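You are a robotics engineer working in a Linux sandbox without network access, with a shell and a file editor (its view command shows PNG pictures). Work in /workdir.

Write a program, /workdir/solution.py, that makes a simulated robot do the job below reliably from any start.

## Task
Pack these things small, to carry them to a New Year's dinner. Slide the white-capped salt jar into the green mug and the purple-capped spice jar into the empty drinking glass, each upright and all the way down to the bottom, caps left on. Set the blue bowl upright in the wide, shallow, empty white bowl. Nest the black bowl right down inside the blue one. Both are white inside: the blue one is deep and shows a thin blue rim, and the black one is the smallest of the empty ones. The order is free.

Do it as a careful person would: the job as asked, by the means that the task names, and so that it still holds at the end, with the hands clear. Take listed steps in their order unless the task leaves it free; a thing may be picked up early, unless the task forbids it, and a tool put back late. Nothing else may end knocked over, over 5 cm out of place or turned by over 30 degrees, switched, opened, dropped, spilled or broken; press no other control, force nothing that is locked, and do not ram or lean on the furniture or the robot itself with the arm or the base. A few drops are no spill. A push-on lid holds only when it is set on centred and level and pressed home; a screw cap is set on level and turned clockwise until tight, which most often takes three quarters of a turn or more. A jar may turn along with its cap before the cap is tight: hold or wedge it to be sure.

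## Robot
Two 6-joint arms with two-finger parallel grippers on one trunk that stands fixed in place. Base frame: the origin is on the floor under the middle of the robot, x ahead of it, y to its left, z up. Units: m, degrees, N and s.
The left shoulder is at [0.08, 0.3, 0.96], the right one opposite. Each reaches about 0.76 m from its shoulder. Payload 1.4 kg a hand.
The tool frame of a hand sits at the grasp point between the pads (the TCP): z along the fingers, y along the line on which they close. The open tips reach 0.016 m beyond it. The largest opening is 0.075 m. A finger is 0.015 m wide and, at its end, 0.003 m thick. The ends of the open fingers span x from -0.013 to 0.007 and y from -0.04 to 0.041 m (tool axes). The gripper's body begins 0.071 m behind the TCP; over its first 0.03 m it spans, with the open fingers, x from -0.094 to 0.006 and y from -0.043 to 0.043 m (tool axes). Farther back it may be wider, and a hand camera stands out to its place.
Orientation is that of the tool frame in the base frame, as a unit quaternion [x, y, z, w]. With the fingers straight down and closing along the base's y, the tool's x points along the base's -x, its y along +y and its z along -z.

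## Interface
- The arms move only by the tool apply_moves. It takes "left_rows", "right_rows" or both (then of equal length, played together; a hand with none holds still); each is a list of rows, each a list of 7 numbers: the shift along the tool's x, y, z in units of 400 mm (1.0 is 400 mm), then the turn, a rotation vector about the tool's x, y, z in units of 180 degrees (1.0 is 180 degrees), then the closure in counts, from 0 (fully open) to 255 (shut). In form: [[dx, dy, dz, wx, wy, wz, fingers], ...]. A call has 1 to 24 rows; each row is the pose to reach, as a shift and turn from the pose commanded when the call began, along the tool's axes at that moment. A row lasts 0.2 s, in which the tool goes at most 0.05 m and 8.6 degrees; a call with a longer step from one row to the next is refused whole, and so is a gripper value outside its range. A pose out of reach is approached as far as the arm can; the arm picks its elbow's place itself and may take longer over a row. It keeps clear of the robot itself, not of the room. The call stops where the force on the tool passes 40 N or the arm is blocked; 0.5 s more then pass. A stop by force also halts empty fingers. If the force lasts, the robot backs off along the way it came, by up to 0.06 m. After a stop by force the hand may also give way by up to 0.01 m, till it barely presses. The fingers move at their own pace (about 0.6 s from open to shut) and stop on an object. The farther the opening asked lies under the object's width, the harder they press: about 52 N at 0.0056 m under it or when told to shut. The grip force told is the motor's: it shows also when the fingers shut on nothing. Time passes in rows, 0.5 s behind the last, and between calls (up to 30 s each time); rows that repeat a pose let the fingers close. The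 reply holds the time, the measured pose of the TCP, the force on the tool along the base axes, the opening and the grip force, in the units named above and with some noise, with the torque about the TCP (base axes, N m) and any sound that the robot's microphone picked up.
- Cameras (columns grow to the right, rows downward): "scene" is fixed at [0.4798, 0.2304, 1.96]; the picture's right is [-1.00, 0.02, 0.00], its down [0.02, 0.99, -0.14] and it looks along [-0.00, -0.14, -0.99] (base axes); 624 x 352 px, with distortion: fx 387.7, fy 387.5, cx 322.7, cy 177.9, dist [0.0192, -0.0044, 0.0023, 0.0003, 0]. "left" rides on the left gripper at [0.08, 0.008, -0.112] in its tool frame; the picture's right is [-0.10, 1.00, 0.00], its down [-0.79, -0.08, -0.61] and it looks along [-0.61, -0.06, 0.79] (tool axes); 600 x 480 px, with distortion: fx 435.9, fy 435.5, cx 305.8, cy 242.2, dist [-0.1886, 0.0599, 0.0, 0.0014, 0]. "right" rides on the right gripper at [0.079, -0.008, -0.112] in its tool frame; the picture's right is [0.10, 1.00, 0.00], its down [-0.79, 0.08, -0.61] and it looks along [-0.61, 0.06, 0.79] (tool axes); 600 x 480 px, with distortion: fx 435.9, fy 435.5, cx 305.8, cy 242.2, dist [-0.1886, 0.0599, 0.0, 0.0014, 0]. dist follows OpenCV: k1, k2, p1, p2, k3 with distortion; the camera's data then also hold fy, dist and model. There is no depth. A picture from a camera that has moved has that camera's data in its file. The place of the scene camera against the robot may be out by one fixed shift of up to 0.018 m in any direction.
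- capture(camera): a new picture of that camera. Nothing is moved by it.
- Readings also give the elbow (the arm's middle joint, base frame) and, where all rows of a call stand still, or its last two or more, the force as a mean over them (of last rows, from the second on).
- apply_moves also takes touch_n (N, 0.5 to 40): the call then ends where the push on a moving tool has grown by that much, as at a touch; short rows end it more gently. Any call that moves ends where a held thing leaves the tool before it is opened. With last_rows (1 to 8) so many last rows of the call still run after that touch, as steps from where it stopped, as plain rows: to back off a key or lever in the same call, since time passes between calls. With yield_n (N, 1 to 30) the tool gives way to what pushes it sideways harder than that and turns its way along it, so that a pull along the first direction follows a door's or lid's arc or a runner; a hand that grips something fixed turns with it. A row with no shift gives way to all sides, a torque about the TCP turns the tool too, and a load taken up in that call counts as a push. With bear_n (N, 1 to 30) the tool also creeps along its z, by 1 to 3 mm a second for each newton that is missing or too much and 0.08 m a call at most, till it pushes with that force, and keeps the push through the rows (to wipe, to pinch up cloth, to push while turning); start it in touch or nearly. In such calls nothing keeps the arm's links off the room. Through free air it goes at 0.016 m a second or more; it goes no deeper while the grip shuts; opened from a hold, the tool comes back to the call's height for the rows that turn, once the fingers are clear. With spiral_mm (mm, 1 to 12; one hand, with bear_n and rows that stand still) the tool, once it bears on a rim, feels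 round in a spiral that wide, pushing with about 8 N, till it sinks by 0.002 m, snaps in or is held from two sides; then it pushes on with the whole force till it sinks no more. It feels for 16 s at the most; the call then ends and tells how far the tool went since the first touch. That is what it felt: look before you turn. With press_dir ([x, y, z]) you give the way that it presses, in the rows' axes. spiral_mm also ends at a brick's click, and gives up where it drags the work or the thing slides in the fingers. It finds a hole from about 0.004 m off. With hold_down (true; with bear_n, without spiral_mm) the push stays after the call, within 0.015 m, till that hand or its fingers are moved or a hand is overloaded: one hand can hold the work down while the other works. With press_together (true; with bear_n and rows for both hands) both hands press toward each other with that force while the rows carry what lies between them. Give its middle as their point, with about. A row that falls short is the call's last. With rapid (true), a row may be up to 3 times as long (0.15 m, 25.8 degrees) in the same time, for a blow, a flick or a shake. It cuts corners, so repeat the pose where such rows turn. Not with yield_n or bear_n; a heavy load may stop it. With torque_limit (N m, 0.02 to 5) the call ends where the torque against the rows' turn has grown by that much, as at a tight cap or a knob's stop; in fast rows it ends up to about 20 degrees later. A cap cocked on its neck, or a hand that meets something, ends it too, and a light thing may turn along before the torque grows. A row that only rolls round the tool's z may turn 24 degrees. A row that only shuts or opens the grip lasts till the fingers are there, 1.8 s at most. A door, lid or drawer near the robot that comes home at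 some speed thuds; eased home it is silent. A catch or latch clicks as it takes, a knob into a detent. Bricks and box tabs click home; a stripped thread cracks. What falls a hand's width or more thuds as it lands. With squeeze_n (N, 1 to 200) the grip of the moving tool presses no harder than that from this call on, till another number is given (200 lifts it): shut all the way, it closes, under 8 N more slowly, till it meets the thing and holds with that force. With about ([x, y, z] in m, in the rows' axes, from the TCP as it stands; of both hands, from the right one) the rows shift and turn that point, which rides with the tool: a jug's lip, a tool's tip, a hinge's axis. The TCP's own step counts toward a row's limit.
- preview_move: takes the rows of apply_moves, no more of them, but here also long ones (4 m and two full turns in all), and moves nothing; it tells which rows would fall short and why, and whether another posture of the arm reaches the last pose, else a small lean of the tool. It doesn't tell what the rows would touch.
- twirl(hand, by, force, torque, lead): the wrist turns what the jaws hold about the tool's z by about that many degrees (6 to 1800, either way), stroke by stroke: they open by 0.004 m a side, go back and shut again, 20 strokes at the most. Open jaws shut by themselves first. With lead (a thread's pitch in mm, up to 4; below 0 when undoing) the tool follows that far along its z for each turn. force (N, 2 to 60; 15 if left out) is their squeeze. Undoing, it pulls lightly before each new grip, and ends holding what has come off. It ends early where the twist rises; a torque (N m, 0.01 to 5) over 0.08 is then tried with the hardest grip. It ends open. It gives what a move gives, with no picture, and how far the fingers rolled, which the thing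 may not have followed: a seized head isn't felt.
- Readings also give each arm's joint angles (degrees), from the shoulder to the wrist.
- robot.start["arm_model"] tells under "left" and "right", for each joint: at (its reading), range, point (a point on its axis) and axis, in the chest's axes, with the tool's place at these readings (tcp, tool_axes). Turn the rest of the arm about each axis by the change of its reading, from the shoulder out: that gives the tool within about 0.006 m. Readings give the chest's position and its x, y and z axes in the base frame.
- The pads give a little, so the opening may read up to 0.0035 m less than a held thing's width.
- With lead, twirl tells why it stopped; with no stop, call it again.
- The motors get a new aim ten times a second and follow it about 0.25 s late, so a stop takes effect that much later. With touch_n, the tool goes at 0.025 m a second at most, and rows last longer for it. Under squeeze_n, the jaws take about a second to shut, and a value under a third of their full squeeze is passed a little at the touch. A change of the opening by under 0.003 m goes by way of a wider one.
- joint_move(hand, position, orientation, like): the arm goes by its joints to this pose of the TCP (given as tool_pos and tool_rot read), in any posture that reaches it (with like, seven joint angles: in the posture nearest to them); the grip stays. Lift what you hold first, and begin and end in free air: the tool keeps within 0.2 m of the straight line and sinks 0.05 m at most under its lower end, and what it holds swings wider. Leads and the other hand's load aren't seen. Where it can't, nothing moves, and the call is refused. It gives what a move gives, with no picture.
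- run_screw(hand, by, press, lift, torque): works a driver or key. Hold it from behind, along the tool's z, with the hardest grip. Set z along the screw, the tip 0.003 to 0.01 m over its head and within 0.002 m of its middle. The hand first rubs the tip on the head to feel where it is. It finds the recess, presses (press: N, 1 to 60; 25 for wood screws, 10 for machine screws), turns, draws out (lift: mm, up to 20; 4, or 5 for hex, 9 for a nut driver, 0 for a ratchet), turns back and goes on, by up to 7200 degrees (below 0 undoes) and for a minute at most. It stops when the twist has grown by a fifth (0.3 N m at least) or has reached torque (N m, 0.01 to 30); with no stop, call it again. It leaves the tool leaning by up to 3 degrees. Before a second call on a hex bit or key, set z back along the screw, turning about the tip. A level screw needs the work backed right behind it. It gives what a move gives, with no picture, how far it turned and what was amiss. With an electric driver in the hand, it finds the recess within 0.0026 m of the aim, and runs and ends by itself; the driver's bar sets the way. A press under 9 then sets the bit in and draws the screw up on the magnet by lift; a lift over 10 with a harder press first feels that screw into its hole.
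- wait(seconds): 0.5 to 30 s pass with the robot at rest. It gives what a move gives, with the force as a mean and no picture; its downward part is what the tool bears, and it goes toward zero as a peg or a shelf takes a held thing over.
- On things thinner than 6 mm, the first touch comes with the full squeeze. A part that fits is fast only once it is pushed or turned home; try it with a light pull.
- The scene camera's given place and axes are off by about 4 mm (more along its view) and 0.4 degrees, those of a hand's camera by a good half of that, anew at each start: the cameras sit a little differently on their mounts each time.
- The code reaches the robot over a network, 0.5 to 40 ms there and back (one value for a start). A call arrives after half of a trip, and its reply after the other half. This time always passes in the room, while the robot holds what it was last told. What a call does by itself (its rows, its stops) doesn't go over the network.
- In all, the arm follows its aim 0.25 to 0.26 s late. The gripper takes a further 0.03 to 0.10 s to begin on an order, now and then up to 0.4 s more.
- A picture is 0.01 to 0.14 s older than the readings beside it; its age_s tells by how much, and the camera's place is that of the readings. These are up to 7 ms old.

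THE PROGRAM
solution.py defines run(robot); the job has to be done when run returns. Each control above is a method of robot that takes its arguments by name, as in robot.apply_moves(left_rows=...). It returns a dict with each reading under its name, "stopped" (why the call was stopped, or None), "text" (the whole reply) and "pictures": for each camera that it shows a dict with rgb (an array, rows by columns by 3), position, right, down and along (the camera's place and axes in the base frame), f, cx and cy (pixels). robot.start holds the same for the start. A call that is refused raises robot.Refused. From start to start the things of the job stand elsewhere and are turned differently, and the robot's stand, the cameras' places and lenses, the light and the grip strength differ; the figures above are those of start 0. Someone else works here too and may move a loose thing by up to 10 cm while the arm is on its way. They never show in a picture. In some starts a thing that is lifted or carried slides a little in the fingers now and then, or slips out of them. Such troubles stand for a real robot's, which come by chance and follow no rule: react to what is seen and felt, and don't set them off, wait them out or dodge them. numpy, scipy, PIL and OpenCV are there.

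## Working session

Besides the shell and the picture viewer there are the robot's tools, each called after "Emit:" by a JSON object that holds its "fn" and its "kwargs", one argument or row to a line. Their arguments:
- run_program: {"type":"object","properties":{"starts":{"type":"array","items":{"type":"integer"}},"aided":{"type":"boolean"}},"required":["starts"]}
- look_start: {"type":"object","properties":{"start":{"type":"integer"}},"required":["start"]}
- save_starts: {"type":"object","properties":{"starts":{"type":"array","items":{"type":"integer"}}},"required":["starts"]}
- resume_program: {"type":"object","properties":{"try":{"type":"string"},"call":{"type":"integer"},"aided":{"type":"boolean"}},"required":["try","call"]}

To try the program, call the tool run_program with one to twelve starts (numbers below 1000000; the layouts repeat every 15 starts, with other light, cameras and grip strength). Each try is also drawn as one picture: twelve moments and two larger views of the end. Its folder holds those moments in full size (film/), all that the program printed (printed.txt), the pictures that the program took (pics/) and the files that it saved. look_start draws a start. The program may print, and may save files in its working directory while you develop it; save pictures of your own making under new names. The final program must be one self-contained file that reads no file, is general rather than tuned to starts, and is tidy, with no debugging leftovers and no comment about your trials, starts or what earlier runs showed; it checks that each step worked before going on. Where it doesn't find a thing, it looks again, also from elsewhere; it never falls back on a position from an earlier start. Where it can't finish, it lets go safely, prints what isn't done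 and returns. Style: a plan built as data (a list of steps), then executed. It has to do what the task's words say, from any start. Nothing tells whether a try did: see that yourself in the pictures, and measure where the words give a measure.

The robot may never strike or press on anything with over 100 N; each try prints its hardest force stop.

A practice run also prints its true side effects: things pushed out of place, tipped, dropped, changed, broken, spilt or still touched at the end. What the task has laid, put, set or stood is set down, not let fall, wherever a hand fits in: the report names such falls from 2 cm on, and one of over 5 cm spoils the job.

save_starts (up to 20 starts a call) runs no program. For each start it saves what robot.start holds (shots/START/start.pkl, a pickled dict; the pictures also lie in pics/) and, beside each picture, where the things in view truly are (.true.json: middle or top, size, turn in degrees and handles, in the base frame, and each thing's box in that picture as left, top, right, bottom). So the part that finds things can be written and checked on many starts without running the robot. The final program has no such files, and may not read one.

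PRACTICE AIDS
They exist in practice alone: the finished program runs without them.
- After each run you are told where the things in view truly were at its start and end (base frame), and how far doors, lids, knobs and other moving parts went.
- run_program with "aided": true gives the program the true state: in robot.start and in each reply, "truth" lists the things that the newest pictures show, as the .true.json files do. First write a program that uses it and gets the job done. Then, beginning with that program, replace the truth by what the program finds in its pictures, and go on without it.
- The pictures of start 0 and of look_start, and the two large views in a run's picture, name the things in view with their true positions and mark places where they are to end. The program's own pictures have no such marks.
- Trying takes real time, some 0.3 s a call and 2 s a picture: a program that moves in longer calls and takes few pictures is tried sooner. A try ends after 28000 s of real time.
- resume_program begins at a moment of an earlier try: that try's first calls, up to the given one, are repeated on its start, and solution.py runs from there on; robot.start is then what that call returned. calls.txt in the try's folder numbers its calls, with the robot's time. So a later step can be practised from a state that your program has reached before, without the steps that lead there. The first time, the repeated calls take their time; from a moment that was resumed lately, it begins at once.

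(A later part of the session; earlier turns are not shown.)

```bash
cd /workdir && cat src/p4_room.py
```

```text
# ---------------------------------------------------------------- the room

JOB_THINGS = ("white", "blue", "black", "salt", "spice", "mug", "glass")
# Of things that look alike, the one beside this neighbour is meant.
NEIGHBOURS = {"glass": "spice", "pepper": "salt"}

# How uncertain the scene camera and a hand's errors are at first, and from one pose to the next.
SCENE_SPREAD = spread(.011, .011, .011, .008, .008, .008)
FIRST_ERRORS = spread(*[.035] * 6, *[.008] * 3, *[.002] * 3, *[.004] * 3)
LATER_ERRORS = spread(*[.003] * 6, *[.001] * 3, *[.0003] * 3, *[.001] * 3)
SINGLE_VIEW = spread(.0012, .0012, .0012, .003, .003, .003)
MOUNT_SPREAD = spread(.002, .002, .002, .003, .003, .003)

# How far a thing may be from where it was thought to be.
SETTLED = spread(.0015, .0015, .0005, .002, .002, .001)
IN_CONTAINER = spread(.01, .01, .001, .02, .02, .001)
FALLEN = spread(.003, .003, .002, .02, .02, .02)
# How far a held thing may have slid and turned; y is the closing direction and z its own axis.
JAR_SLACK = np.array([.0012, .001, .003, .015, .02, .08])
BOWL_SLACK = np.array([.003, .003, .003, .08, .08, .08])

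# A view with the hand that took it (None for the scene camera) and that hand's reading.
Shot = namedtuple("Shot", "view hand reading")


def floor_of(container):
    return container.foot + container.shape.floor * UP


class Room:
    """The hands, the things on the counter, and the cameras that tell where they are."""

    def __init__(self, robot):
        self.robot = robot
        self.hands = [Hand(robot, side) for side in ("left", "right")]
        self.scene_pose = View(robot.start["pictures"]["scene"]).pose
        self.things = {}
        self.handle = None
        self.edge = None
        self.first_places = []
        self.pulled = False
        # The views of the latest look, and the names of the things whose place isn't sure.
        self.views = []
        self.unseen = set()

    def shoot(self, hand=None):
        """A new picture from a hand's camera or the scene camera."""
        camera = hand.side if hand else "scene"
        view = View(self.robot.capture(camera=camera)["pictures"][camera])
        view.pose = view.guess = hand.pose.times(hand.mount) if hand else self.scene_pose
        for other in self.hands:
            other.cover(view, own=other is hand)
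        view.solids = [thing for name, thing in self.things.items() if name not in {"glass", *self.unseen}]
        return Shot(view, hand, hand and hand.reading)

    def adjust(self, shots, scene_spread, error_spread, things, thing_spreads, reaches):
        """Fits the things, the scene camera's pose and the hands' errors to the shots."""
        prior = block_diag(scene_spread, error_spread, error_spread)
        slopes = np.zeros((len(shots), 6, len(prior)))
        for slope, (view, hand, reading) in zip(slopes, shots):
            if hand:
                first = 6 + len(hand.errors) * self.hands.index(hand)
                slope[:, first:first + len(hand.errors)] = hand.error_slopes(reading)
                view.guess = hand.real(reading).times(hand.mount)
            else:
                slope[:, :6] = np.eye(6)
                view.guess = self.scene_pose
        slopes = np.vstack(slopes)
        views = [shot.view for shot in shots]
        own = block_diag(*[SINGLE_VIEW if shot.hand else STILL for shot in shots])
        view_spread = slopes @ prior @ slopes.T + own
        fit(views, view_spread, things, thing_spreads, reaches)
        twists = np.concatenate([view.guess.twist_to(view.pose) for view in views])
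        change = prior @ slopes.T @ np.linalg.solve(view_spread, twists)
        self.scene_pose = self.scene_pose.twisted(change[:6])
        for hand, part in zip(self.hands, np.split(change[6:], 2)):
            hand.errors += part

    def find_things(self):
        """Finds the things in a scene picture."""
        self.things = {}
        view = self.shoot().view
        for name in JOB_THINGS + ("pepper",):
            neighbour = self.things.get(NEIGHBOURS.get(name))
            for thing in sightings(view, name, self.things.values(), neighbour and neighbour.foot)[:1]:
                self.things[name] = thing
        self.unseen = set(JOB_THINGS) - set(self.things)
        self.find_handle(view)
        if self.things:
            self.edge = counter_edge(view, list(self.things.values()))

    def find_handle(self, view):
        if "mug" in self.things:
            self.handle = handle_of(view, self.things["mug"])

    def fit_mount(self, hand, views):
        """Finds how the hand's camera sits from the outline of its open fingers."""
        bare = [copy(view) for view in views]
        for view in bare:
            view.free, view.solids = np.ones_like(view.free), []
            view.pose = view.guess = hand.mount
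        shared = np.kron(np.ones((len(bare),) * 2), MOUNT_SPREAD) + np.kron(np.eye(len(bare)), STILL)
        fit(bare, shared, [Fingers()], [STILL], (14, 8, 4, 3))
        hand.mount = bare[0].pose

    def calibrate(self, shots):
        """Finds the errors of arms and scene camera from shots of the things as they stand."""
        scene = self.shoot()
        moved = self.track(scene.view)
        things = [thing for name, thing in self.things.items() if name in JOB_THINGS and name not in moved]
        shots = [scene] + shots
        for hand in self.hands:
            self.fit_mount(hand, [shot.view for shot in shots if shot.hand is hand])
        for view, hand, reading in shots:
            if hand:
                view.guess = hand.real(reading).times(hand.mount)
                aim_roughly(view, things)
                fit([view], spread(.015, .015, .015, .06, .06, .06), things, [STILL] * len(things), (12, 8, 6, 4))
        for reaches in ((6, 4, 3), (3, 2, 2)):
            self.adjust(shots, SCENE_SPREAD, FIRST_ERRORS, things, [ON_COUNTER] * len(things), reaches)
        rest = [thing for thing in self.things.values() if thing not in things]
        scene.view.guess = scene.view.pose
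        fit([scene.view], STILL, rest, [ON_COUNTER] * len(rest), (8, 5, 3, 2))
        self.find_handle(scene.view)
        self.edge = counter_edge(scene.view, list(self.things.values()))
        self.first_places = [copy(thing) for thing in things]
        self.unseen |= {thing.name for thing in things
                        if not any(shot.view.support(thing).confirms for shot in shots[1:])}

    def loose_things(self):
        held = [hand.held for hand in self.hands]
        return [thing for thing in self.things.values() if thing not in held]

    def seen_things(self):
        return [thing for thing in self.loose_things() if thing.name not in self.unseen]

    def container_of(self, thing):
        """The innermost other thing whose hollow holds this one."""
        return min((other for other in self.seen_things() if other.holds(thing)),
                   key=lambda other: other.radius, default=None)

    def contents(self, container):
        return [thing for thing in self.seen_things() if self.container_of(thing) is container]

    def upright_guesses(self, views, name, near):
        """Where a thing may stand, on the counter or in another one."""
        last = self.things.get(name)
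        others = [other for other in self.seen_things() if other is not last and not (last and last.holds(other))]
        return ([thing for view in views for thing in sightings(view, name, others, near)]
                + [Thing.standing(name, floor_of(other)) for other in others if other.has_room_for(name)])

    def follow_thing(self, view, thing, container):
        """Puts a thing at a nearby place, on the counter or in its container, that the view shows clearly better."""
        support = view.support(thing)
        guesses = [Thing.standing(thing.name, thing.foot)] + self.upright_guesses([view], thing.name, thing.foot)
        for trial in guesses:
            holder = self.container_of(trial)
            if holder in (None, container) and np.linalg.norm(trial.foot - thing.foot) < 0.15:
                fit([view], STILL, [trial], [IN_CONTAINER if holder else ON_COUNTER], (5, 3, 2))
                if view.support(trial).beats(support):
                    thing.pose = trial.pose
                    return

    def track(self, view):
        """Follows the upright things in a scene view; returns the names of those that have moved."""
        moved = set()
        for thing, container in [(thing, self.container_of(thing)) for thing in self.seen_things()]:
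            if not (thing.has_fallen or view.support(thing).confirms):
                before = thing.foot
                self.follow_thing(view, thing, container)
                if np.linalg.norm(thing.foot - before) > 0.01:
                    moved.add(thing.name)
        if "mug" in moved:
            self.find_handle(view)
        return moved

    def resting_poses(self, views, trial):
        """The ways, as things with a weight, in which a thing that was fitted freely may really rest."""
        container = self.container_of(trial)
        base = floor_of(container)[2] if container else COUNTER
        off_base = abs(trial.foot[2] - base)
        if trial.tilt < np.radians(12) and off_base < 0.012:
            upright = Thing.standing(trial.name, flat(trial.top) + base * UP)
            fit(views, block_diag(STILL, STILL), [upright], [ON_COUNTER], (6, 4, 3))
            yield 1.3, upright
        sunk = trial.pose.to_base(trial.skin())[:, 2].min() < COUNTER - 0.007
        pierces = any(other.is_pierced_by(trial) for other in self.seen_things())
        if (trial.has_fallen or off_base > 0.007) and not (sunk or pierces):
            yield 1.0, trial

    def find_again(self, name, views, near):
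        """Searches a scene view and a hand's view for a thing in any pose; it stays unseen unless they are clear."""
        trials = self.upright_guesses(views, name, near) + (fallen_things(views[0], name, near) * (name in GRASPS))
        trials += [copy(self.things[name])] if name in self.things else []
        for trial in trials:
            refine(views, trial)
        options = [(weight * evidence(views, thing), thing)
                   for trial in trials for weight, thing in self.resting_poses(views, trial)]
        merit, best = max(options, key=itemgetter(0), default=(0, None))
        if merit > 0:
            self.things.setdefault(name, best).pose = best.pose
        if merit > 20:
            self.unseen.discard(name)
            if name == "mug":
                self.find_handle(views[0])

    def find_grip(self, hand):
        """Finds from the latest views how the held thing lies in the hand."""
        thing, tool = hand.held, hand.pose
        anchor = Pose(tool.p, axes_of(np.cross(tool.R[:, 1], thing.axis), tool.R[:, 1], thing.axis))
        if thing.is_jar:
            score, slack, enough = partial(hand.imprint.likeness, self.views[-1]), JAR_SLACK, 0.7
        else:
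            score, slack, enough = edge_score(self.views, thing), BOWL_SLACK, 0.4
        for widen in (1, 3):
            found, merit = search(score, anchor, thing.pose, widen * slack, 0.03 * widen)
            if merit > enough or widen == 1:
                axes = found.R if thing.is_jar else turn_onto(thing.axis, found.R[:, 2]) @ thing.pose.R
                thing.pose = Pose(found.p, axes)
            if merit > enough:
                break
        hand.grip = tool.inverse().times(thing.pose)

    def look(self, hand=None, watched=None):
        """Brings the things up to date from the scene camera, and with a hand's camera that hand too.

        A hand's view may put only the watched thing in doubt. Returns the names of those that have moved.
        """
        shots = [self.shoot()] + ([self.shoot(hand)] if hand else [])
        self.views = [shot.view for shot in shots]
        if hand and hand.held:
            self.find_grip(hand)
        moved = self.track(self.views[0])
        things = self.seen_things()
        spreads = [FALLEN if thing.has_fallen else IN_CONTAINER / 25 if self.container_of(thing) else SETTLED
                   for thing in things]
        self.adjust(shots, STILL, LATER_ERRORS, things, spreads, (10, 6, 4, 3) if hand else (3, 2))
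        if hand and hand.held:
            hand.held.pose = hand.pose.times(hand.grip)
        for thing in things:
            supports = [view.support(thing) for view in self.views]
            if (thing is watched or not hand) and supports[-1].denies and not supports[0].confirms:
                self.unseen.add(thing.name)
        return moved

    def obstacles(self):
        return list(self.things.values()) + ([self.handle] if self.handle else [])

    def clearance(self, points, radii, leave_out):
        """The least gap, over the last axis but one, between balls and the counter or a thing."""
        above, before = points[..., 2] - COUNTER, self.edge - points[..., 0]
        gaps = np.where((above > 0) & (before > 0), np.hypot(above, before), np.maximum(above, before)) - radii
        for thing in self.obstacles():
            if thing.name not in leave_out:
                reach = np.hypot(thing.radius, thing.height / 2) + radii + 0.05
                near = np.linalg.norm(points - thing.middle, axis=-1) < reach
                gaps[near] = np.minimum(gaps[near], thing.distance(points[near]) - (radii + 0 * gaps)[near])
        return np.minimum(gaps.min(-1), 0.05)

    def hand_clearance(self, hand, poses, opening, absent=(), touched=()):
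        """The hand's least gap at each pose; its fingers may come near what is touched."""
        return np.minimum(self.clearance(*hand.balls(poses), absent),
                          self.clearance(poses.to_base(both_fingers(opening, 0.025)), 0.0, (*absent, *touched)))

    def is_free(self, thing):
        """Whether a thing would keep clear of the others."""
        skin = thing.pose.to_base(thing.skin())
        return all(min(other.distance(skin).min(), other.distance(thing.middle)) > 0.02
                   for other in self.obstacles() if other.name != thing.name)

    def free_spots(self, thing):
        """Places on the counter where a thing once stood, and where there is room for this one."""
        spots = []
        for place in self.first_places:
            spots += [place.foot] * (place.name == thing.name)
            for ahead in np.arange(self.edge + thing.shape.outline[0][0] + 0.025, place.foot[0] + 0.06, 0.045):
                row = np.array([[ahead, place.foot[1] + aside, COUNTER] for aside in (-0.045, 0.0, 0.045)])
                spots += list(row[np.linalg.norm(row - place.foot, axis=1) < place.radius + 0.01])
        return [spot for spot in spots if self.is_free(Thing.standing(thing.name, spot))]

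    @contextmanager
    def supposing(self, things):
        """Has the room hold these things for a while in place of the real ones."""
        real = self.things
        self.things = {**real, **{thing.name: thing for thing in things}}
        try:
            yield
        finally:
            self.things = real
```

```bash
cd /workdir && cat src/p5_plan.py
```

```text
# ---------------------------------------------------------------- planning

def levelled(hand, path):
    """The path turned so that the held thing is upright, except near its ends."""
    axes = path.R @ hand.grip.R[:, 2]
    shares = np.linspace(0, 1, len(axes))[:, None]
    wanted = UP + (axes[0] - UP) * np.maximum(1 - 3 * shares, 0) + (axes[-1] - UP) * np.maximum(2 * shares - 1, 0)
    return Pose(path.p, turn_onto(axes, unit(wanted)) @ path.R)


def gaps_at(room, hand, poses):
    """The clearance of the hand, with what it holds, at each pose."""
    if not hand.held:
        return room.hand_clearance(hand, poses, hand.opening)
    absent = [hand.held.name]
    return np.minimum(room.hand_clearance(hand, poses, hand.opening, absent),
                      room.clearance(poses.times(hand.grip).to_base(hand.held.skin()), 0.0, absent))


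def gaps_wanted(room, hand, path, gap):
    """The gap to keep at each pose of a path, which is less near ends that are in a narrow place."""
    first, last = gaps_at(room, hand, path.at([0, -1]))
    from_start, to_end = (np.linalg.norm(path.p - path.p[index], axis=1) for index in (0, -1))
    return np.minimum(gap, np.minimum(first + 0.2 * from_start, last + 0.2 * to_end) - 0.002)


def arched(room, hand, path, gap):
    """The path raised as far as the gap demands, and drawn in where the arm wouldn't reach.

    A held thing is also brought down that far, so that it doesn't fall deep if it slips.
    """
    ends = hand.angles(path.at([0, -1]))
    bend = min(ends[:, 2].min() + hand.errors[2], np.radians(35))
    least = np.minimum(hand.chain.limits[:, 0] + 0.04, ends.min(0))
    most = np.maximum(hand.chain.limits[:, 1] - 0.04, ends.max(0))

    def at_heights(heights):
        poses = Pose(flat(path.p) + heights[..., None] * UP, path.R + 0 * heights[..., None, None])
        return hand.pose_at(np.clip(hand.angles(poses, bend), least, most))

    step, own = 0.008, path.p[:, 2]
    heights = (own[[0, -1]].min() + 0 * own if hand.held else own) + np.arange(0, 0.2, step)[:, None]
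    tight = gaps_at(room, hand, at_heights(heights)) < gaps_wanted(room, hand, path, gap + 0.002)
    needed = np.where(tight, heights + step, heights[0]).max(0)
    needed[[0, -1]] = own[[0, -1]]
    apart = np.linalg.norm(flat(path.p[:, None] - path.p), axis=-1)
    poses = at_heights((needed - 1.5 * apart).max(1))
    return straight([path.at(0), *(poses.at(index) for index in range(len(own))), path.at(-1)])


def route(room, hand, goal, gap):
    """A path to the goal within the arm's reach that keeps the gap, or nearly."""
    plain = hand.path_by_joints(goal)
    for base in [levelled(hand, plain), plain] if hand.held else [plain]:
        path = arched(room, hand, base, gap)
        lack = np.max(gaps_wanted(room, hand, path, gap) - gaps_at(room, hand, path))
        if hand.reaches(path) and lack < gap / 2:
            return path
    raise Trouble(f"the {hand.side} arm finds no clear way")


def viewpoint(room, hand, point, pitch, roll, swerve):
    """A pose from which the hand's camera sees the point past its fingers, or None."""
    sight = unit(np.array([-0.32, 0.0, 1.0]))
    for extra in np.radians([0, 5, 10, 15]):
        for distance in (0.33, 0.38, 0.29):
            R = tool_axes(hand.bearing(point) + swerve, pitch + extra, roll)
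            pose = Pose(point - R @ (distance * sight + hand.mount.p), R)
            if hand.spare(pose) > 0.012 and room.hand_clearance(hand, pose, FULL_OPENING) > 0.04:
                return pose
    return None


# Pairs of leans in degrees, at the top and at the bottom of a way down. They lengthen the reach.
JAR_LEANS = [(0, 0), (4, 0), (8, 0), (12, 0), (12, 2), (14, 4)]
BOWL_LEANS = [(0, 0), (10, 0), (20, 0), (30, 0)]
# The merit of a way is the least of its spare reach and its clearance.
TIGHT = 0.003
ENOUGH = 0.008
PLENTY = 0.025
# How far the white bowl may be pulled out of the way, and how far from its middle and how high the fingertips go.
PULL = 0.037
PULLING_TIPS = [(0.025, 0.08), (0.025, 0.025), (0.054 + PULL, 0.025), (0.03 + PULL, 0.03), (0.03 + PULL, 0.08)]

# A way is a row of tool poses from above down to where a thing rests.
Way = namedtuple("Way", "merit poses")
# A move takes a thing by a hold, which is the tool's pose in the thing's axes, to a pose of rest.
Move = namedtuple("Move", "merit hand hold rest container")
NO_MOVE = Move(0.0, None, None, None, None)
merit_of = attrgetter("merit")


def wall_slope(bowl):
    """The angle from upright of the part of a bowl's wall that is gripped."""
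    radii, heights = np.array(bowl.shape.outline).T
    depth = GRASPS[bowl.name].depth
    return np.arctan2(bowl.radius - np.interp(bowl.height - depth, heights, radii), depth)


def holds(thing):
    """All holds on a thing: a jar by its cap, or lying also by its body, at any pitch; a bowl by its rim."""
    depth = GRASPS[thing.name].depth
    if thing.lies:
        R = tool_axes(0.0, np.radians(np.r_[-140:-39:10, 40:141:10]))
        return row_of([Pose(height * UP - R @ [0.001, 0, 0.009], R)
                       for height in (thing.height - 0.028, thing.height - 0.009, 0.012)])
    if thing.is_jar:
        R = tool_axes(0.0, np.radians(np.arange(36, 92, 3)))
        return Pose((thing.height - depth) * UP - R @ [0.007, 0, 0.008], R)
    slope = wall_slope(thing)
    slants = np.radians([0, 22, 45] * 2)
    R = tool_axes(0.0, slope, np.radians([90] * 3 + [-90] * 3)) @ turn(-slants[:, None] * [0, 1, 0])
    half_depths = (depth - 0.006 * np.sin(slants))[:, None] / 2
    mid_finger = np.radians(22.5)
    pads = [0.001, 0, 0.016] - half_depths / np.cos(slants - mid_finger)[:, None] * [
        np.sin(mid_finger), 0, np.cos(mid_finger)]
    on_wall = [0.002 - thing.radius, 0, thing.height] + half_depths * tool_axes(0.0, slope)[:, 2]
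    return Pose(on_wall - (R @ pads[..., None])[..., 0], R)


def hang(thing, hold, container):
    """How far above a container's floor a jar still is when the fingers meet the rim."""
    if not (container and thing.is_jar):
        return 0.0
    points = hold.to_base(finger_points(2 * thing.radius, 1, 0.002))
    over_rim = np.hypot(points[..., 0], points[..., 1]) > container.radius - 0.006
    below = container.height - container.shape.floor - points[..., 2]
    return np.max(below * over_rim)


def picking_opening(thing, container):
    return GRASPS[thing.name].narrow if container or thing.lies else FULL_OPENING


def room_for_hand(room, hand, poses, thing, container, picking):
    """The hand's clearance at each of some poses on its way down to a thing at rest."""
    if not picking:
        touched = [container.name, "handle", "white"] if container else []
        return room.hand_clearance(hand, poses, GRASPS[thing.name].release, [thing.name], touched)
    opening = picking_opening(thing, container)
    gaps = room.hand_clearance(hand, poses, opening, touched=[thing.name, container and container.name])
    if container:
        fingers = np.vstack([both_fingers(share * opening, 0.01) for share in (0.5, 1)])
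        gaps = np.minimum(gaps, container.distance(poses.to_base(fingers), hollow=True).min(-1))
    return gaps


def way_down(room, hand, hold, thing, container=None, picking=False, staying=False):
    """The best way for a hand to come down, with this hold, to a thing at rest.

    When staying, it is the way that turns the hand least.
    """
    depth = container.height - container.shape.floor if container else 0.0
    low = 0.0 if picking else hang(thing, hold, container)
    rises = np.linspace(max(depth + 0.025, 0.05 if thing.is_jar else 0.065), low, 4)
    leans = np.radians(JAR_LEANS if thing.is_jar else BOWL_LEANS)
    lean = np.linspace(leans[:, 0], leans[:, 1], len(rises), axis=-1)
    bearing = hand.bearing(thing.foot)
    tipping = turn(-lean.reshape(-1, 1) * level(bearing + np.pi / 2)).reshape(*lean.shape, 3, 3)
    pivots = np.maximum(depth - rises, 0)[:, None] / 2 * UP
    outward = UP if thing.lies else thing.axis
    feet = thing.foot + rises[:, None] * outward + pivots - (tipping @ pivots[..., None])[..., 0]
    swerves = np.radians(np.arange(-180, 180, 7.5))
    if staying:
        present = hand.pose.R @ hold.R.T
        ahead = turn_onto(present[:, 2], thing.axis) @ present
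    elif thing.lies:
        ahead = tool_axes(heading_of(thing.axis), np.pi / 2, np.pi * (hold.R[0, 2] < 0))
    else:
        ahead = turn_onto(UP, thing.axis) @ turn((bearing - heading_of(hold.R[:, 2])) * UP)
    poses = Pose(feet, tipping @ (turn(swerves[:, None] * thing.axis) @ ahead)[:, None, None]).times(hold)
    poses = Pose(poses.p.reshape(-1, len(rises), 3), poses.R.reshape(-1, len(rises), 3, 3))
    cost = ((0.04 if staying else 0.001) * np.abs(swerves)[:, None] + leans @ [0.012, 0.04]).ravel() + 0.03 * low
    merit = np.minimum(hand.spare(poses).min(1), PLENTY)
    usable = merit > 0
    if usable.any():
        gaps = room_for_hand(room, hand, poses.at(usable), thing, container, picking)
        merit[usable] = np.minimum(merit[usable], gaps.min(1))
    best = np.argmax(np.where(merit < ENOUGH, 4 * merit - 0.03, merit) - cost)
    return Way(merit[best] if merit[best] < ENOUGH else max(merit[best] - cost[best], ENOUGH), poses.at(best))


def moves(room, thing, rests, container=None):
    """For each of some poses of rest, given as things, the best move that brings the thing there."""
    every = holds(thing)
    grips = [(hand, every.at(index)) for hand in room.hands for index in range(len(every.p))]
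    picks = [way_down(room, *grip, thing, room.container_of(thing), picking=True).merit for grip in grips]
    for rest in rests:
        options = [(0.0, NO_MOVE)]
        for grip, pick_merit in zip(grips, picks):
            if pick_merit > 0:
                merits = pick_merit, way_down(room, *grip, rest, container).merit
                options.append((min(merits) + 0.05 * sum(merits), Move(min(merits), *grip, rest, container)))
        yield max(options, key=itemgetter(0))[1]


def packing_move(room, thing, container):
    """The best move that brings a thing straight into its container."""
    with room.supposing([thing]):
        return next(moves(room, thing, [Thing.standing(thing.name, floor_of(container))], container))


def righting_move(room, jar):
    """The move that stands a lying jar up, or else lays it where that is easier."""
    spots = room.free_spots(jar)
    upright = [Thing.standing(jar.name, spot) for spot in spots]
    move = max(moves(room, jar, upright), key=merit_of, default=NO_MOVE)
    if move.merit < ENOUGH:
        lying = [Thing.lying(jar.name, spot, heading) for spot in spots for heading in np.radians([110, 180, 250])]
        move = max([move, *moves(room, jar, filter(room.is_free, lying))], key=merit_of)
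    return move


def next_move(room, thing, container):
    """The move that brings a thing into its container, or else to a spot from which one does."""
    if thing.lies:
        return righting_move(room, thing)
    move = packing_move(room, thing, container)
    if move.merit < ENOUGH + 0.002:
        for first in moves(room, thing, [Thing.standing(thing.name, spot) for spot in room.free_spots(thing)]):
            if first.merit > move.merit:
                relay = first._replace(merit=min(first.merit, packing_move(room, first.rest, container).merit))
                move = max(move, relay, key=lambda option: option.merit + 0.003 * bool(option.container))
    return move


def pulling_way(room, hand, bowl):
    """The way by which open fingers come down into the white bowl, draw it toward the shoulder and leave it."""
    bearing = hand.bearing(bowl.foot)
    axes = tool_axes(bearing, np.pi / 4)
    tips = np.array([toward * level(bearing + np.pi) + height * UP for toward, height in PULLING_TIPS])
    poses = Pose(bowl.foot + tips - axes @ FINGER_FRONT[0], np.array([axes] * len(tips)))
    gaps = room.hand_clearance(hand, poses, FULL_OPENING, touched=[bowl.name])
    return Way(min(hand.spare(poses).min(), gaps.min()), poses)


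def helpful_pull(room, thing, container):
    """The hand that gives a thing a way by pulling the empty white bowl toward itself, or None."""
    bowl = room.things.get("white")
    if room.pulled or bowl not in room.seen_things() or room.contents(bowl):
        return None
    options = []
    for hand in room.hands:
        moved = Thing.standing(bowl.name, bowl.foot - PULL * level(hand.bearing(bowl.foot)))
        if room.is_free(moved) and moved.foot[0] > room.edge + 0.075:
            merit = pulling_way(room, hand, bowl).merit
            with room.supposing([moved]):
                options.append((min(merit, next_move(room, thing, container).merit), hand))
    merit, hand = max(options, key=itemgetter(0), default=(0, None))
    return hand if merit >= TIGHT else None
```

```bash
cd /workdir && cat src/p6_job.py; cat dev/build.py; cat dev/harness.py dev/hooks.py
```

```text
# ------------------------------------------------------------------ skills

CARRYING_SPEED = 0.12
FREE_SPEED = 0.2


def rise(hand):
    """Brings a hand up from in front of the counter, keeping back from its edge."""
    back = hand.pose.shifted([-0.03, 0, 0.02])
    hand.through(back, back.shifted(0.115 * UP), speed=FREE_SPEED)
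    place = np.array([0.33, hand.pose.p[1], 1.16])
    hand.follow(hand.path_by_joints(Pose(place, tool_axes(hand.bearing(place), np.radians(32)))), FREE_SPEED)


def parking(hand):
    """A pose beside the counter's working area, out of the scene camera's way."""
    return Pose(np.array([0.22, 0.46 * hand.outward, 1.16]), tool_axes(hand.outward * np.pi / 4, np.pi / 4))


def travel(room, hand, goal, gap=0.035):
    hand.follow(route(room, hand, goal, gap), CARRYING_SPEED if hand.held else FREE_SPEED)


def park(room, hand):
    if not hand.pose.near(parking(hand), 0.04):
        travel(room, hand, parking(hand))


def step_back(room, hand):
    """Brings a hand out of a narrow place after a trouble, and parks it if it is empty."""
    for _ in range(4):
        try:
            if not hand.held:
                hand.set_opening(min(hand.opening + 0.015, FULL_OPENING))
            hand.back_out()
            if not hand.held:
                park(room, hand)
                hand.set_opening(FULL_OPENING)
            return
        except Trouble:
            hand.way_out = [hand.drawn_back()]
    raise Trouble(f"the {hand.side} arm doesn't get free")


@contextmanager
def guarded(room, hand):
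    """Ends what the hand does at a trouble, and has it step back."""
    try:
        yield
    except Trouble as trouble:
        print(trouble)
        step_back(room, hand)


def go_to_view(room, hand, point, pitch, roll=0, swerve=0):
    """Brings a hand to where its camera sees the point, with angles in degrees; tells whether it could."""
    pose = viewpoint(room, hand, point, *np.radians([pitch, hand.outward * roll, hand.outward * swerve]))
    if pose:
        with guarded(room, hand):
            travel(room, hand, pose)
            hand.play(np.zeros((2, 6)))
            return True
    return False


# What each hand looks at to find its errors: the nearest of some things, with pitch, roll and swerve.
SURVEY = [(("blue", "black"), 25, 0, 0), (("white",), 30, 80, 0), (("salt", "spice"), 50, 0, 20),
          (("mug",), 55, 0, -20), (("white",), 30, -80, 0), (("white",), 40, 0, 0)]


def survey(room):
    """Takes pictures of the things with both hands."""
    shots = []
    for hand in room.hands:
        for names, *angles in SURVEY:
            things = [room.things[name] for name in names if name in room.things] or room.things.values()
            thing = min(things, key=lambda thing: np.linalg.norm(thing.foot - hand.chain.base))
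            if go_to_view(room, hand, thing.middle, *angles):
                shots.append(room.shoot(hand))
        step_back(room, hand)
    return shots


def get_ready(room):
    """Finds the things, and the errors of arms and cameras."""
    for hand in room.hands:
        rise(hand)
        hand.follow(hand.path_by_joints(parking(hand)), FREE_SPEED)
    for _ in range(3):
        room.find_things()
        if not room.unseen:
            break
    if len(room.things) < 3:
        raise Trouble("too few of the things are in view")
    room.calibrate(survey(room))


def lookouts(room, name):
    """Points to look at, with pitch, roll and swerve: a thing's likeliest place, and then the whole counter."""
    for angles in [(40 if SHAPES[name].floor else 48, 0, 0), (30, 0, 30), (30, 0, -30)] * (name in room.things):
        yield room.things[name].middle, *angles
    for aside in (0.0, 0.3, -0.3):
        yield np.array([0.6, aside, COUNTER + 0.04]), 35, 0, 0


def seek(room, name):
    """Looks for a thing from above and through the hands' cameras till its pose is sure."""
    above = room.shoot().view
    for point, *angles in lookouts(room, name):
        for hand in sorted(room.hands, key=lambda hand: np.linalg.norm(point - hand.chain.base)):
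            if name in room.unseen and go_to_view(room, hand, point, *angles):
                room.look(hand)
                room.find_again(name, [above, room.views[1]], point)
                step_back(room, hand)


def watch(room, hand, thing):
    """Looks, and gives up the plan if anything has moved or the watched thing isn't at its place."""
    for name in room.look(hand, thing):
        raise Trouble(f"the {SHAPES[name].label} has moved")
    if thing and thing.name in room.unseen:
        room.find_again(thing.name, room.views, thing.foot)
        raise Trouble(f"the {thing.shape.label} isn't at its place")


def line_up(room, hand, watched, plan):
    """Brings the hand to the top of a way down that is planned anew after each look; returns the way."""
    path = route(room, hand, plan().poses.at(0), 0.02)
    far = np.flatnonzero(np.linalg.norm(path.p - path.p[-1], axis=1) > 0.1)
    if len(far) > 5:
        hand.follow(path.at(slice(far[-1] + 1)), CARRYING_SPEED if hand.held else FREE_SPEED)
        watch(room, hand, watched)
    for looks in range(4):
        way = plan(staying=looks > 0)
        if way.merit < TIGHT / 3:
            raise Trouble(f"the {hand.side} hand has no room")
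        if looks and hand.pose.near(way.poses.at(0), 0.005):
            break
        if not hand.pose.near(way.poses.at(0), 0.02):
            travel(room, hand, way.poses.at(0), 0.02)
        hand.settle(way.poses.at(0), 0.004)
        watch(room, hand, watched)
    return way.poses


def descend(hand, poses):
    """Goes down through poses in short steps, and gives up where the hand is held back."""
    steps = straight([hand.pose, *poses], 0.022, np.radians(8))
    for index in range(1, len(steps.p)):
        hand.way_out.insert(0, steps.at(index - 1))
        for _ in range(2):
            hand.through(steps.at(index), speed=0.04)
            if hand.pose.p[2] < steps.p[index, 2] + 0.011:
                break
        else:
            raise Trouble(f"the {hand.side} hand is held back on its way down")


def pick(room, hand, thing, hold):
    """Takes hold of a thing and lifts it a little."""
    container = room.container_of(thing)
    way = line_up(room, hand, thing, partial(way_down, room, hand, hold, thing, container, True))
    relative = thing.pose.inverse().times(way.at(3))
    hand.set_opening(picking_opening(thing, container))
    descend(hand, [way.at(2)])
    watch(room, hand, thing)
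    grasp = thing.pose.times(relative)
    descend(hand, [grasp])
    hand.settle(grasp, 0.003)
    watch(room, hand, thing)
    grip = room.views[-1].pose.times(hand.mount.inverse()).inverse().times(thing.pose)
    if thing.is_jar:
        hand.imprint = Imprint(room.views[-1], thing)
        grip = between_pads(grip)
    hand.empty_sag = hand.sag
    hand.set_opening(0.0, squeeze_n=50)
    low, high = GRASPS[thing.name].widths
    if not low < hand.opening < high:
        raise Trouble(f"the fingers haven't taken the {thing.shape.label} well")
    hand.held, hand.grip = thing, grip
    hand.way_out = [way.at(2), way.at(1)]
    hand.back_out()
    room.look(hand)


def between_pads(grip):
    """A jar's pose in tool axes once the closing fingers have centred it."""
    axis = grip.R[:, 2]
    gripped = grip.p - axis * dot(axis, grip.p)
    return grip.turned_about(gripped, turn_onto(axis, unit(axis * [1, 0, 1]))).shifted(gripped * [0, -1, 0])


def let_go(hand):
    """Opens the fingers just enough, and draws them off the thing."""
    thing, hand.held = hand.held, None
    hand.set_opening(GRASPS[thing.name].release)
    if not thing.is_jar:
        outward, slope = unit(flat(hand.pose.p - thing.foot)), wall_slope(thing)
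        up_the_wall = np.cos(slope) * UP + np.sin(slope) * outward
        hand.way_out = [hand.pose.shifted(0.045 * up_the_wall - 0.002 * outward)]
    hand.back_out()
    hand.set_opening(FULL_OPENING)


def place(room, hand, rest, container):
    """Sets the held thing down in a container, or else on the counter in the pose of rest."""
    thing = hand.held

    def plan(staying=False):
        if container:
            rest.pose = Pose(floor_of(container), np.eye(3))
        elif not room.is_free(rest):
            raise Trouble(f"the place for the {thing.shape.label} is taken")
        return way_down(room, hand, hand.grip.inverse(), rest, container, staying=staying)

    way = line_up(room, hand, container, plan)
    descend(hand, [way.at(1), way.at(2), way.at(3).shifted(0.012 * UP)])
    hand.set_down(way.at(3))
    thing.pose = Pose(flat(thing.foot) + rest.foot[2] * UP, rest.pose.R)
    let_go(hand)


def put_aside(room, hand):
    """Sets the held thing down on the free spot that the hand reaches best."""
    rests = [Thing.standing(hand.held.name, spot) for spot in room.free_spots(hand.held)]
    if rests:
        place(room, hand, max(rests, key=lambda rest: way_down(room, hand, hand.grip.inverse(), rest).merit), None)


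def give_up(room, hand):
    """Lowers the held thing onto whatever is under it, and lets it go."""
    thing, start = hand.held, hand.pose
    height = thing.pose.to_base(thing.skin())[:, 2].min() - COUNTER
    with suppress(Trouble):
        hand.play(np.linspace(0, 1, 9)[1:, None] * np.r_[-height * start.R[2], 0, 0, 0], touch_n=8)
    hand.way_out = [start]
    if hand.held:
        let_go(hand)


def transfer(room, thing, move):
    """Makes a move, and ends with the hand empty and parked whatever comes of it."""
    hand = move.hand
    with guarded(room, hand):
        pick(room, hand, thing, move.hold)
    to_goal = partial(place, rest=move.rest, container=move.container)
    for action in [to_goal] * 3 + [put_aside] * 2 + [give_up]:
        if hand.held:
            with guarded(room, hand):
                action(room, hand)
    room.unseen.add(thing.name)
    step_back(room, hand)


def pull(room, hand, bowl):
    """Draws the white bowl a little toward the hand's shoulder, with the open fingers inside it."""
    with guarded(room, hand):
        way = line_up(room, hand, bowl, lambda staying=False: pulling_way(room, hand, bowl))
        descend(hand, [way.at(1)])
        hand.settle(way.at(1))
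        room.pulled = True
        hand.empty_sag, hand.way_out = hand.sag, [way.at(4)]
        for _ in range(2):
            hand.through(way.at(2), speed=0.025)
        hand.through(way.at(3), unloading=True)
        bowl.pose = bowl.pose.shifted(-PULL * level(hand.bearing(bowl.foot)))
    room.unseen.add(bowl.name)
    step_back(room, hand)
    seek(room, bowl.name)


# ----------------------------------------------------------------- the job

# A step puts a thing into a container; it may have to wait for another step.
Step = namedtuple("Step", "thing container after")
BLUE_IN_WHITE = Step("blue", "white", None)
PLAN = [
    Step("spice", "glass", None),
    BLUE_IN_WHITE,
    Step("black", "blue", BLUE_IN_WHITE),
    Step("salt", "mug", None),
]
PASSES = 3
ATTEMPTS = 5


def things_of(room, step):
    """The step's thing and container, which are sought if need be; None for one that isn't found."""
    for name in (step.container, step.thing):
        if name in room.unseen:
            seek(room, name)
    return [None if name in room.unseen else room.things[name] for name in (step.thing, step.container)]


def is_done(room, step):
    thing, container = things_of(room, step)
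    return bool(thing and container and room.container_of(thing) is container
                and thing.tilt < np.radians(8) and thing.foot[2] < floor_of(container)[2] + 0.008)


def carry_out(room, step):
    """Works at a step till it is done, or no way is left."""
    for _ in range(ATTEMPTS):
        if is_done(room, step) or {step.thing, step.container} & room.unseen:
            return
        thing, container = things_of(room, step)
        if set(room.contents(container)) - {thing}:
            return
        move = next_move(room, thing, container)
        if move.merit >= TIGHT:
            transfer(room, thing, move)
            room.look()
        elif hand := helpful_pull(room, thing, container):
            pull(room, hand, room.things["white"])
        else:
            return


def run(robot):
    room = Room(robot)
    open_steps = PLAN
    try:
        get_ready(room)
        for step in PLAN * PASSES:
            if not step.after or is_done(room, step.after):
                carry_out(room, step)
        open_steps = [step for step in PLAN if not is_done(room, step)]
    except Trouble as trouble:
        print(f"Giving up: {trouble}")
    for step in open_steps:
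        print(f"Not done: the {SHAPES[step.thing].label} isn't seen in the {SHAPES[step.container].label}.")
import glob,sys
s=''.join(open(f).read() for f in sorted(glob.glob('/workdir/src/p*.py')))
for a in sys.argv[1:]:
    if a.endswith('.py'): s+='\n'+open('/workdir/dev/'+a).read()
if 'final' not in sys.argv: s+=open('/workdir/dev/harness.py').read().replace("exec(open('/workdir/dev/hooks.py').read())",open('/workdir/dev/hooks.py').read())
open('/workdir/solution.py','w').write(s); print(len(s.splitlines()),'lines')


# ======================= dev harness (not part of the final program) =======================
import pickle as _pk, time as _tm, traceback as _tb, sys as _sys
_dbgf = open('debug.txt', 'w')
np.set_printoptions(linewidth=220, suppress=True, precision=2)
def dbg(*a): print(*a, file=_dbgf, flush=True)
class _Tap:
    def __init__(s, robot):
        s.r = robot; s.start = robot.start; s.Refused = robot.Refused; s.log = []; s.truth = {}; s.states = []
        s.see(robot.start)
    def see(s, d):
        for t in d.get('truth') or []: s.truth[t['name']] = t
    def __getattr__(s, name):
        f = getattr(s.r, name)
        def call(**kw):
            d = f(**kw); s.log.append((name, kw, {**d, 'pictures': {k: {**p, 'rgb': None} for k, p in (d.get('pictures') or {}).items()}})); s.see(d)
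            if name == 'apply_moves':
                a = 'left' if 'left_rows' in kw else 'right'; r = kw[a + '_rows']
                dbg(f"  #{len(s.log)} {a[0]} n{len(r)} t{d['clock']:.0f} d{np.array(r[-1][:3])*400} p{np.array(d[a+'_tool_pos'])*1e3} F{d[a+'_contact_force']} w{d[a+'_grip_width']*1e3:.1f} g{d[a+'_gripper_force']}",
                    {k: v for k, v in kw.items() if 'rows' not in k and k != 'press_dir'} or '', d['stopped'] or '', d.get('heard') or '')
            elif name != 'capture': dbg(f'  #{len(s.log)}', name, kw)
            return d
        return call
exec(open('/workdir/dev/hooks.py').read())
_run = run
def run(robot):
    global TAP
    TAP = _Tap(robot); t = _tm.process_time()
    try: _run(TAP)
    except Exception: dbg(_tb.format_exc()); print('CRASH', _tb.format_exc()[-400:])
    finally:
        dbg('cpu', _tm.process_time() - t)
        if type(robot).__name__ not in ('Fake', 'Replay'): _pk.dump({'start': robot.start, 'log': TAP.log}, open('log.pkl', 'wb')); _pk.dump(TAP.states, open('cases.pkl', 'wb'))
def _true():
    T=TAP.truth; o={}
    for n,k in(('noodle bowl','blue'),('pasta bowl','white'),('cereal bowl','black'),('tumbler','glass'),('coarse salt jar','salt'),('garlic powder jar','spice'),('mug','mug')):
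        if n in T:
            c=np.array(T[n]['centre'],float)
            if k=='mug': c-=0.018*level(np.radians(T[n]['yaw']))
            o[k]=(c,T[n]['tilt'])
    return o
_MID=dict(blue=.0425,white=.0225,black=.034,glass=.046,salt=.04,spice=.043,mug=.0475)
def report(room,tag,names=None):
    T=_true()
    dbg(tag,' '.join(f"{k}{((t.foot+_MID[k]*t.axis-T[k][0])*1e3).round(1)}" + (f"tilt{np.degrees(t.tilt):.1f}/{T[k][1]}" if T[k][1] or t.tilt>0.01 else '') for k,t in room.things.items() if k in T and (not names or k in names)))
def wrap(owner,name,after=None,before=None):
    f=owner[name] if isinstance(owner,dict) else getattr(owner,name)
    def g(*a,**k):
        if before: before(*a,**k)
        r=f(*a,**k)
        if after: after(r,*a,**k)
        return r
    if isinstance(owner,dict): owner[name]=g
    else: setattr(owner,name,g)
def _cal(r,room,shots):
    report(room,'calibrated')
    for h in room.hands: dbg(h.side,'joints',np.degrees(h.errors[:6]),'base',h.errors[6:9]*1e3,'tip',h.errors[9:12]*1e3,np.degrees(h.errors[12:]),'mount',h.mount.p*1e3)
    for v,h,rd in shots:
        tw=(h.real(rd).times(h.mount) if h else room.scene_pose).twist_to(v.pose)
        dbg(' ',h.side[0] if h else 's',tw[:3]*1e3,np.degrees(tw[3:]),' '.join(f'{k[:3]}{s.found}/{s.shown}' for k,t in room.things.items() for s in [v.support(t)] if s.shown))
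wrap(Room,'calibrate',_cal)
wrap(Room,'find_things',lambda r,room:(report(room,'found'),dbg('missing',room.unseen,'edge',room.edge)))
def _before_look(room,hand=None,*a):
    room._p0=hand.pose if hand else None; room._g0=hand.grip if hand and hand.held else None
def _sup(room): return ' || '.join(' '.join(f'{k[:3]}{s.found}/{s.shown}' for k,t in room.things.items() for s in [v.support(t)] if s.shown>9) for v in room.views)
def _draw(room,tag=''):
    for h,v in enumerate(room.views):
        im=v.rgb.copy(); im[v.free==0]=im[v.free==0]*0.7+[50,0,0]; sc=1 if h else 2
        im=cv2.resize(im.clip(0,255).astype(np.uint8),None,fx=sc,fy=sc,interpolation=cv2.INTER_CUBIC)
        for t in room.things.values():
            for e in t.samples(v):
                px,n=v.edge_pixels(e); of,f=v.edge_offsets(e.cue,px,n,3); f&=np.abs(of)<1.3
                for p,ok in zip(px[v.shows(px)],f[v.shows(px)]): cv2.circle(im,tuple(((p+.5)*sc-.5).round().astype(int).tolist()),1,(0,255,0) if ok else (255,0,0),-1)
        if not h:
            c=((v.project(np.mean([t.foot for t in room.things.values()],0))+.5)*sc).astype(int); im=cv2.getRectSubPix(im,(600,480),tuple(map(float,c)))
        cv2.imwrite(f"look{len(TAP.log):03d}{'h' if h else 's'}{tag}.jpg",im[...,::-1],[1,80])
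_CUR=[]
def _look(r,room,hand=None,*a):
    o=''
    if hand:
        tw=room._p0.twist_to(hand.pose); o+=f' hand {(tw[:3]*1e3).round(1)}'
        if room._g0: tw=room._g0.twist_to(hand.grip); o+=f' grip {(tw[:3]*1e3).round(1)} {np.degrees(tw[3:]).round(1)} {getattr(room,"_sc","")}'
    report(room,f'LOOK {r or ""} {"UNSEEN "+str(room.unseen) if room.unseen else ""}{o}',_CUR+list(r)); dbg('      ',_sup(room)); _draw(room)
    TAP.states.append(dict(call=len(TAP.log),side=hand and hand.side,scene=tuple(room.scene_pose),edge=room.edge,things={k:tuple(t.pose) for k,t in room.things.items()},truth=_true(),raw=dict(TAP.truth),unseen=set(room.unseen),handle=room.handle and tuple(room.handle.pose),
        hands={h.side:dict(errors=h.errors.copy(),mount=tuple(h.mount),reading=tuple(h.reading),opening=h.opening,held=h.held and h.held.name,grip=h.grip and tuple(h.grip)) for h in room.hands}))
wrap(Room,'look',_look,_before_look)
def _grip(r,room,hand):
    sc=partial(hand.imprint.likeness,room.views[-1]) if hand.held.is_jar else edge_score(room.views,hand.held); room._sc=f'score {sc(row_of([hand.held.pose]),0.001)[0]:.2f}'
wrap(Room,'find_grip',_grip)
def _miss(h,goal): tw=h.pose.twist_to(goal); return f'{(tw[:3]*1e3).round(1)} {np.degrees(tw[3:]).round(1)} sag {np.degrees(h.sag).round(1)}'
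wrap(Hand,'settle',lambda r,h,goal,*a:dbg('    settled',_miss(h,goal)))
wrap(Hand,'through',lambda r,h,*p,**k:dbg('       miss',_miss(h,p[-1])))
wrap(Hand,'set_down',lambda r,h,goal:dbg('    SET DOWN',_miss(h,goal),'foot',(h.held.foot*1e3).round(1),'tilt',np.degrees(h.held.tilt).round(1),'true',_true().get(h.held.name)))
wrap(globals(),'next_move',lambda m,room,t,c:(_CUR.__setitem__(slice(None),[t.name,c.name]),dbg('MOVE',t.name,m.hand and (m.hand.side,'merit',round(m.merit*1e3),'pitch',round(float(np.degrees(np.arctan2(m.hold.R[0,2],-m.hold.R[2,2])))),m.container and m.container.name,m.rest.foot,m.rest.axis))))
for _n in('pick','place','let_go','put_aside','give_up','pull','seek'): wrap(globals(),_n,before=lambda *a,_n=_n,**k:dbg('==',_n,a[1] if _n=='seek' else ''))
_print=print
def print(*a,**k):
    _print(*a,**k)
    if 'file' not in k: _print('== TROUBLE',*a,file=_dbgf,flush=True)
def _again(r,room,name,views,near):
    t=room.things.get(name); report(room,'EXAMINED',[name]); keep=room.views; room.views=views; _draw(room,'f'); room.views=keep
    dbg('   foot',name,'UNSEEN' if name in room.unseen else '',t and ((t.foot*1e3).round(1),'tilt',round(float(np.degrees(t.tilt)),1),'in',getattr(room.container_of(t),'name',None),[f'{s.found}/{s.shown}' for v in views for s in [v.support(t)]]))
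wrap(Room,'find_again',_again)
def _route(p,room,hand,goal,gap):
    if hand.held: T=p.times(hand.grip); dbg('    route foot z',((T.p[::max(len(T.p)//8,1),2]-COUNTER)*1e3).round(),'tilt',np.degrees(np.arccos(T.R[::max(len(T.p)//8,1),2,2].clip(-1,1))).round())
wrap(globals(),'route',_route)
# ---- practice only: lets a carried thing go on purpose, to exercise the recovery
DROPS=globals().get('DROPS',{})
_follow=Hand.follow
def _follow_drop(hand,path,speed,unloading=False):
    want=DROPS.get(hand.held.name) if hand.held and speed==CARRYING_SPEED else None
    if want is not None:
        high=np.flatnonzero(path.times(hand.grip).p[:,2]-COUNTER>want[0]); high=high[high>3]
        if len(high):
            k=high[min(int(want[1]*len(high)),len(high)-1)]; del DROPS[hand.held.name]
            _follow(hand,path.at(slice(k+1)),speed); v=unit(path.p[k]-path.p[k-2])*0.02@hand.pose.R
            dbg('== DROP',hand.held.name,'at',(hand.held.foot*1e3).round()); hand.closure=255*(1-(hand.opening+0.012)/FULL_OPENING)
            hand.play([np.r_[v*i,0,0,0] for i in(.4,1.2,1.8)]); hand.set_opening(0.0); hand.set_opening(0.0)
            raise Trouble('test drop')
    _follow(hand,path,speed,unloading)
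Hand.follow=_follow_drop
```

```bash
cd /workdir && python3 dev/build.py && ls runs | tail -8 && ls runs/020_start46 | head -80 && cat dev/t_a4.py && cat dev/common.py && grep -n "EXAMINED\|foot spice" runs/020_start46/debug.txt | head -20
```

```text
2068 lines
019_start38
019_start39
019_start40
019_start41
020_start45
020_start46
020_start47
020_start52
calls.txt
cases.pkl
debug.txt
film
film.png
log.pkl
look053h.jpg
look053s.jpg
look056h.jpg
look056s.jpg
look061h.jpg
look061s.jpg
look064h.jpg
look064s.jpg
look069h.jpg
look069s.jpg
look079s.jpg
look084h.jpg
look084hf.jpg
look084s.jpg
look084sf.jpg
look092h.jpg
look092hf.jpg
look092s.jpg
look092sf.jpg
look100h.jpg
look100hf.jpg
look100s.jpg
look100sf.jpg
look107h.jpg
look107hf.jpg
look107s.jpg
look107sf.jpg
look114h.jpg
look114hf.jpg
look114s.jpg
look114sf.jpg
look121h.jpg
look121hf.jpg
look121s.jpg
look121sf.jpg
look128h.jpg
look128hf.jpg
look128s.jpg
look128sf.jpg
look135h.jpg
look135hf.jpg
look135s.jpg
look135sf.jpg
look141h.jpg
look141s.jpg
look144h.jpg
look144s.jpg
look151s.jpg
look156h.jpg
look156hf.jpg
look156s.jpg
look156sf.jpg
look162h.jpg
look162s.jpg
look165h.jpg
look165s.jpg
look170h.jpg
look170s.jpg
look173h.jpg
look173s.jpg
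look179h.jpg
look179s.jpg
look182h.jpg
look182s.jpg
look185h.jpg
look185s.jpg
look189h.jpg
look189s.jpg
look202s.jpg
look207h.jpg
look207hf.jpg
look207s.jpg
look207sf.jpg
look213h.jpg
exec(open('/workdir/dev/common.py').read())
run_,name=sys.argv[1:3]; calls=set(map(int,sys.argv[3:]))
for c,room,hand in cases(run_):
    if c['call'] in calls:
        room.unseen=set(c['unseen']); views=[room.shoot().view,room.shoot(hand).view]; near=room.things[name].foot
        trials=room.upright_guesses(views,name,near)+fallen_things(views[0],name,near)
        print('call',c['call'])
        for t in trials:
            refine(views,t); print('  ',(t.middle*1e3).round(),t.axis,[f'{s.found}/{s.shown}/{s.total}' for v in views for s in [v.support(t)]],round(evidence(views,t)),any(o.is_pierced_by(t) for o in room.seen_things()))
import sys,pickle,json,time,glob
sys.path.insert(0,'/workdir/dev')
from vis0 import truth_rims,dots,grid
exec(''.join(open(f).read() for f in sorted(glob.glob('/workdir/src/p*.py'))))
np.set_printoptions(linewidth=220,suppress=True,precision=2)
class Stub:
    def __init__(s,start): s.start=start
def shot(s):
    S=pickle.load(open(f'/workdir/shots/{s}/start.pkl','rb')); S['truth']=json.load(open(f'/workdir/shots/{s}/pics/000_scene.true.json'))['things']; return S
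def draw(view,things,sc=1):
    im=view.rgb.copy(); im[view.free==0]=im[view.free==0]*0.6+[60,0,0]; im=cv2.resize(im.clip(0,255).astype(np.uint8),None,fx=sc,fy=sc,interpolation=cv2.INTER_CUBIC)
    for t in things:
        for e in t.samples(view):
            px,n=view.edge_pixels(e); o,f=view.edge_offsets(e.cue,px,n,3); f&=np.abs(o)<1.3; sh=view.shows(px)
            [cv2.circle(im,tuple(((p+.5)*sc-.5).round().astype(int).tolist()),2 if sc==1 else 1,(0,255,0) if ok else (255,0,0),-1) for p,ok in zip(px[sh],f[sh])]
    return im[...,::-1]
import replay
class Cam:
    def __init__(s,D): s.D=D; s.start=D['start']; s.call=0
    def capture(s,camera):
        for c in (s.call,s.call-1):
            if camera in s.D['log'][c-1][2].get('pictures',{}): return {'pictures':{camera:replay.pic(s.D,c)[1]}}
def cases(run):
    """Yields (case, room, hand) with the room as it was after each look."""
    D=replay.load(run); cam=Cam(D); room=Room(cam)
    for c in pickle.load(open(f'/workdir/runs/{run}/cases.pkl','rb')):
        cam.call=c['call']; room.scene_pose=Pose(*c['scene']); room.edge=c['edge']; room.things={k:Thing(k,Pose(*p)) for k,p in c['things'].items()}
        for h in room.hands:
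            s=c['hands'][h.side]; h.errors=s['errors'].copy(); h.mount=Pose(*s['mount']); h.reading=Pose(*s['reading']); h.opening=s['opening']; h.held=None
        yield c,room,next((h for h in room.hands if h.side==c['side']),None)
MID=dict(blue=.0425,white=.0225,black=.034,glass=.046,salt=.04,spice=.043,mug=.0475)
def miss(t,c): return (t.foot+MID[t.name]*t.axis-c['truth'][t.name][0])*1e3
109:EXAMINED spice[ -1.1 -17.   23. ]tilt0.0/90
110:   foot spice UNSEEN (array([583.9, 380. , 914. ]), 'tilt', 0.0, 'in', None, ['0/26', '27/111'])
119:EXAMINED spice[  3.2 -16.4  14.2]tilt69.8/90
120:   foot spice UNSEEN (array([569.2, 345. , 933.3]), 'tilt', 69.8, 'in', None, ['43/93', '3/6'])
129:EXAMINED spice[  3.2 -16.4  14.2]tilt69.8/90
130:   foot spice UNSEEN (array([569.2, 345. , 933.3]), 'tilt', 69.8, 'in', None, ['43/93', '9/124'])
138:EXAMINED spice[  3.2 -16.4  14.2]tilt69.8/90
139:   foot spice UNSEEN (array([569.2, 345. , 933.3]), 'tilt', 69.8, 'in', None, ['43/93', '1/96'])
147:EXAMINED spice[  1.4 -15.8  14.4]tilt69.7/90
148:   foot spice UNSEEN (array([567.6, 345.5, 933.4]), 'tilt', 69.7, 'in', None, ['44/93', '0/0'])
156:EXAMINED spice[  1.4 -15.8  14.4]tilt69.7/90
157:   foot spice UNSEEN (array([567.6, 345.5, 933.4]), 'tilt', 69.7, 'in', None, ['44/93', '10/48'])
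165:EXAMINED spice[  1.4 -15.8  14.4]tilt69.7/90
166:   foot spice UNSEEN (array([567.6, 345.5, 933.4]), 'tilt', 69.7, 'in', None, ['44/93', '13/134'])
174:EXAMINED spice[  1.3 -15.7  14.5]tilt69.6/90
175:   foot spice UNSEEN (array([567.4, 345.7, 933.5]), 'tilt', 69.6, 'in', None, ['44/93', '0/0'])
202:EXAMINED blue[ 7.  -9.3  3.7]
284:EXAMINED blue[ 3.3 -8.4  0.6]
365:EXAMINED black[ 5.  -5.4  1.3]tilt0.1/2
437:EXAMINED salt[ 7.5 -9.4  1.5]
```

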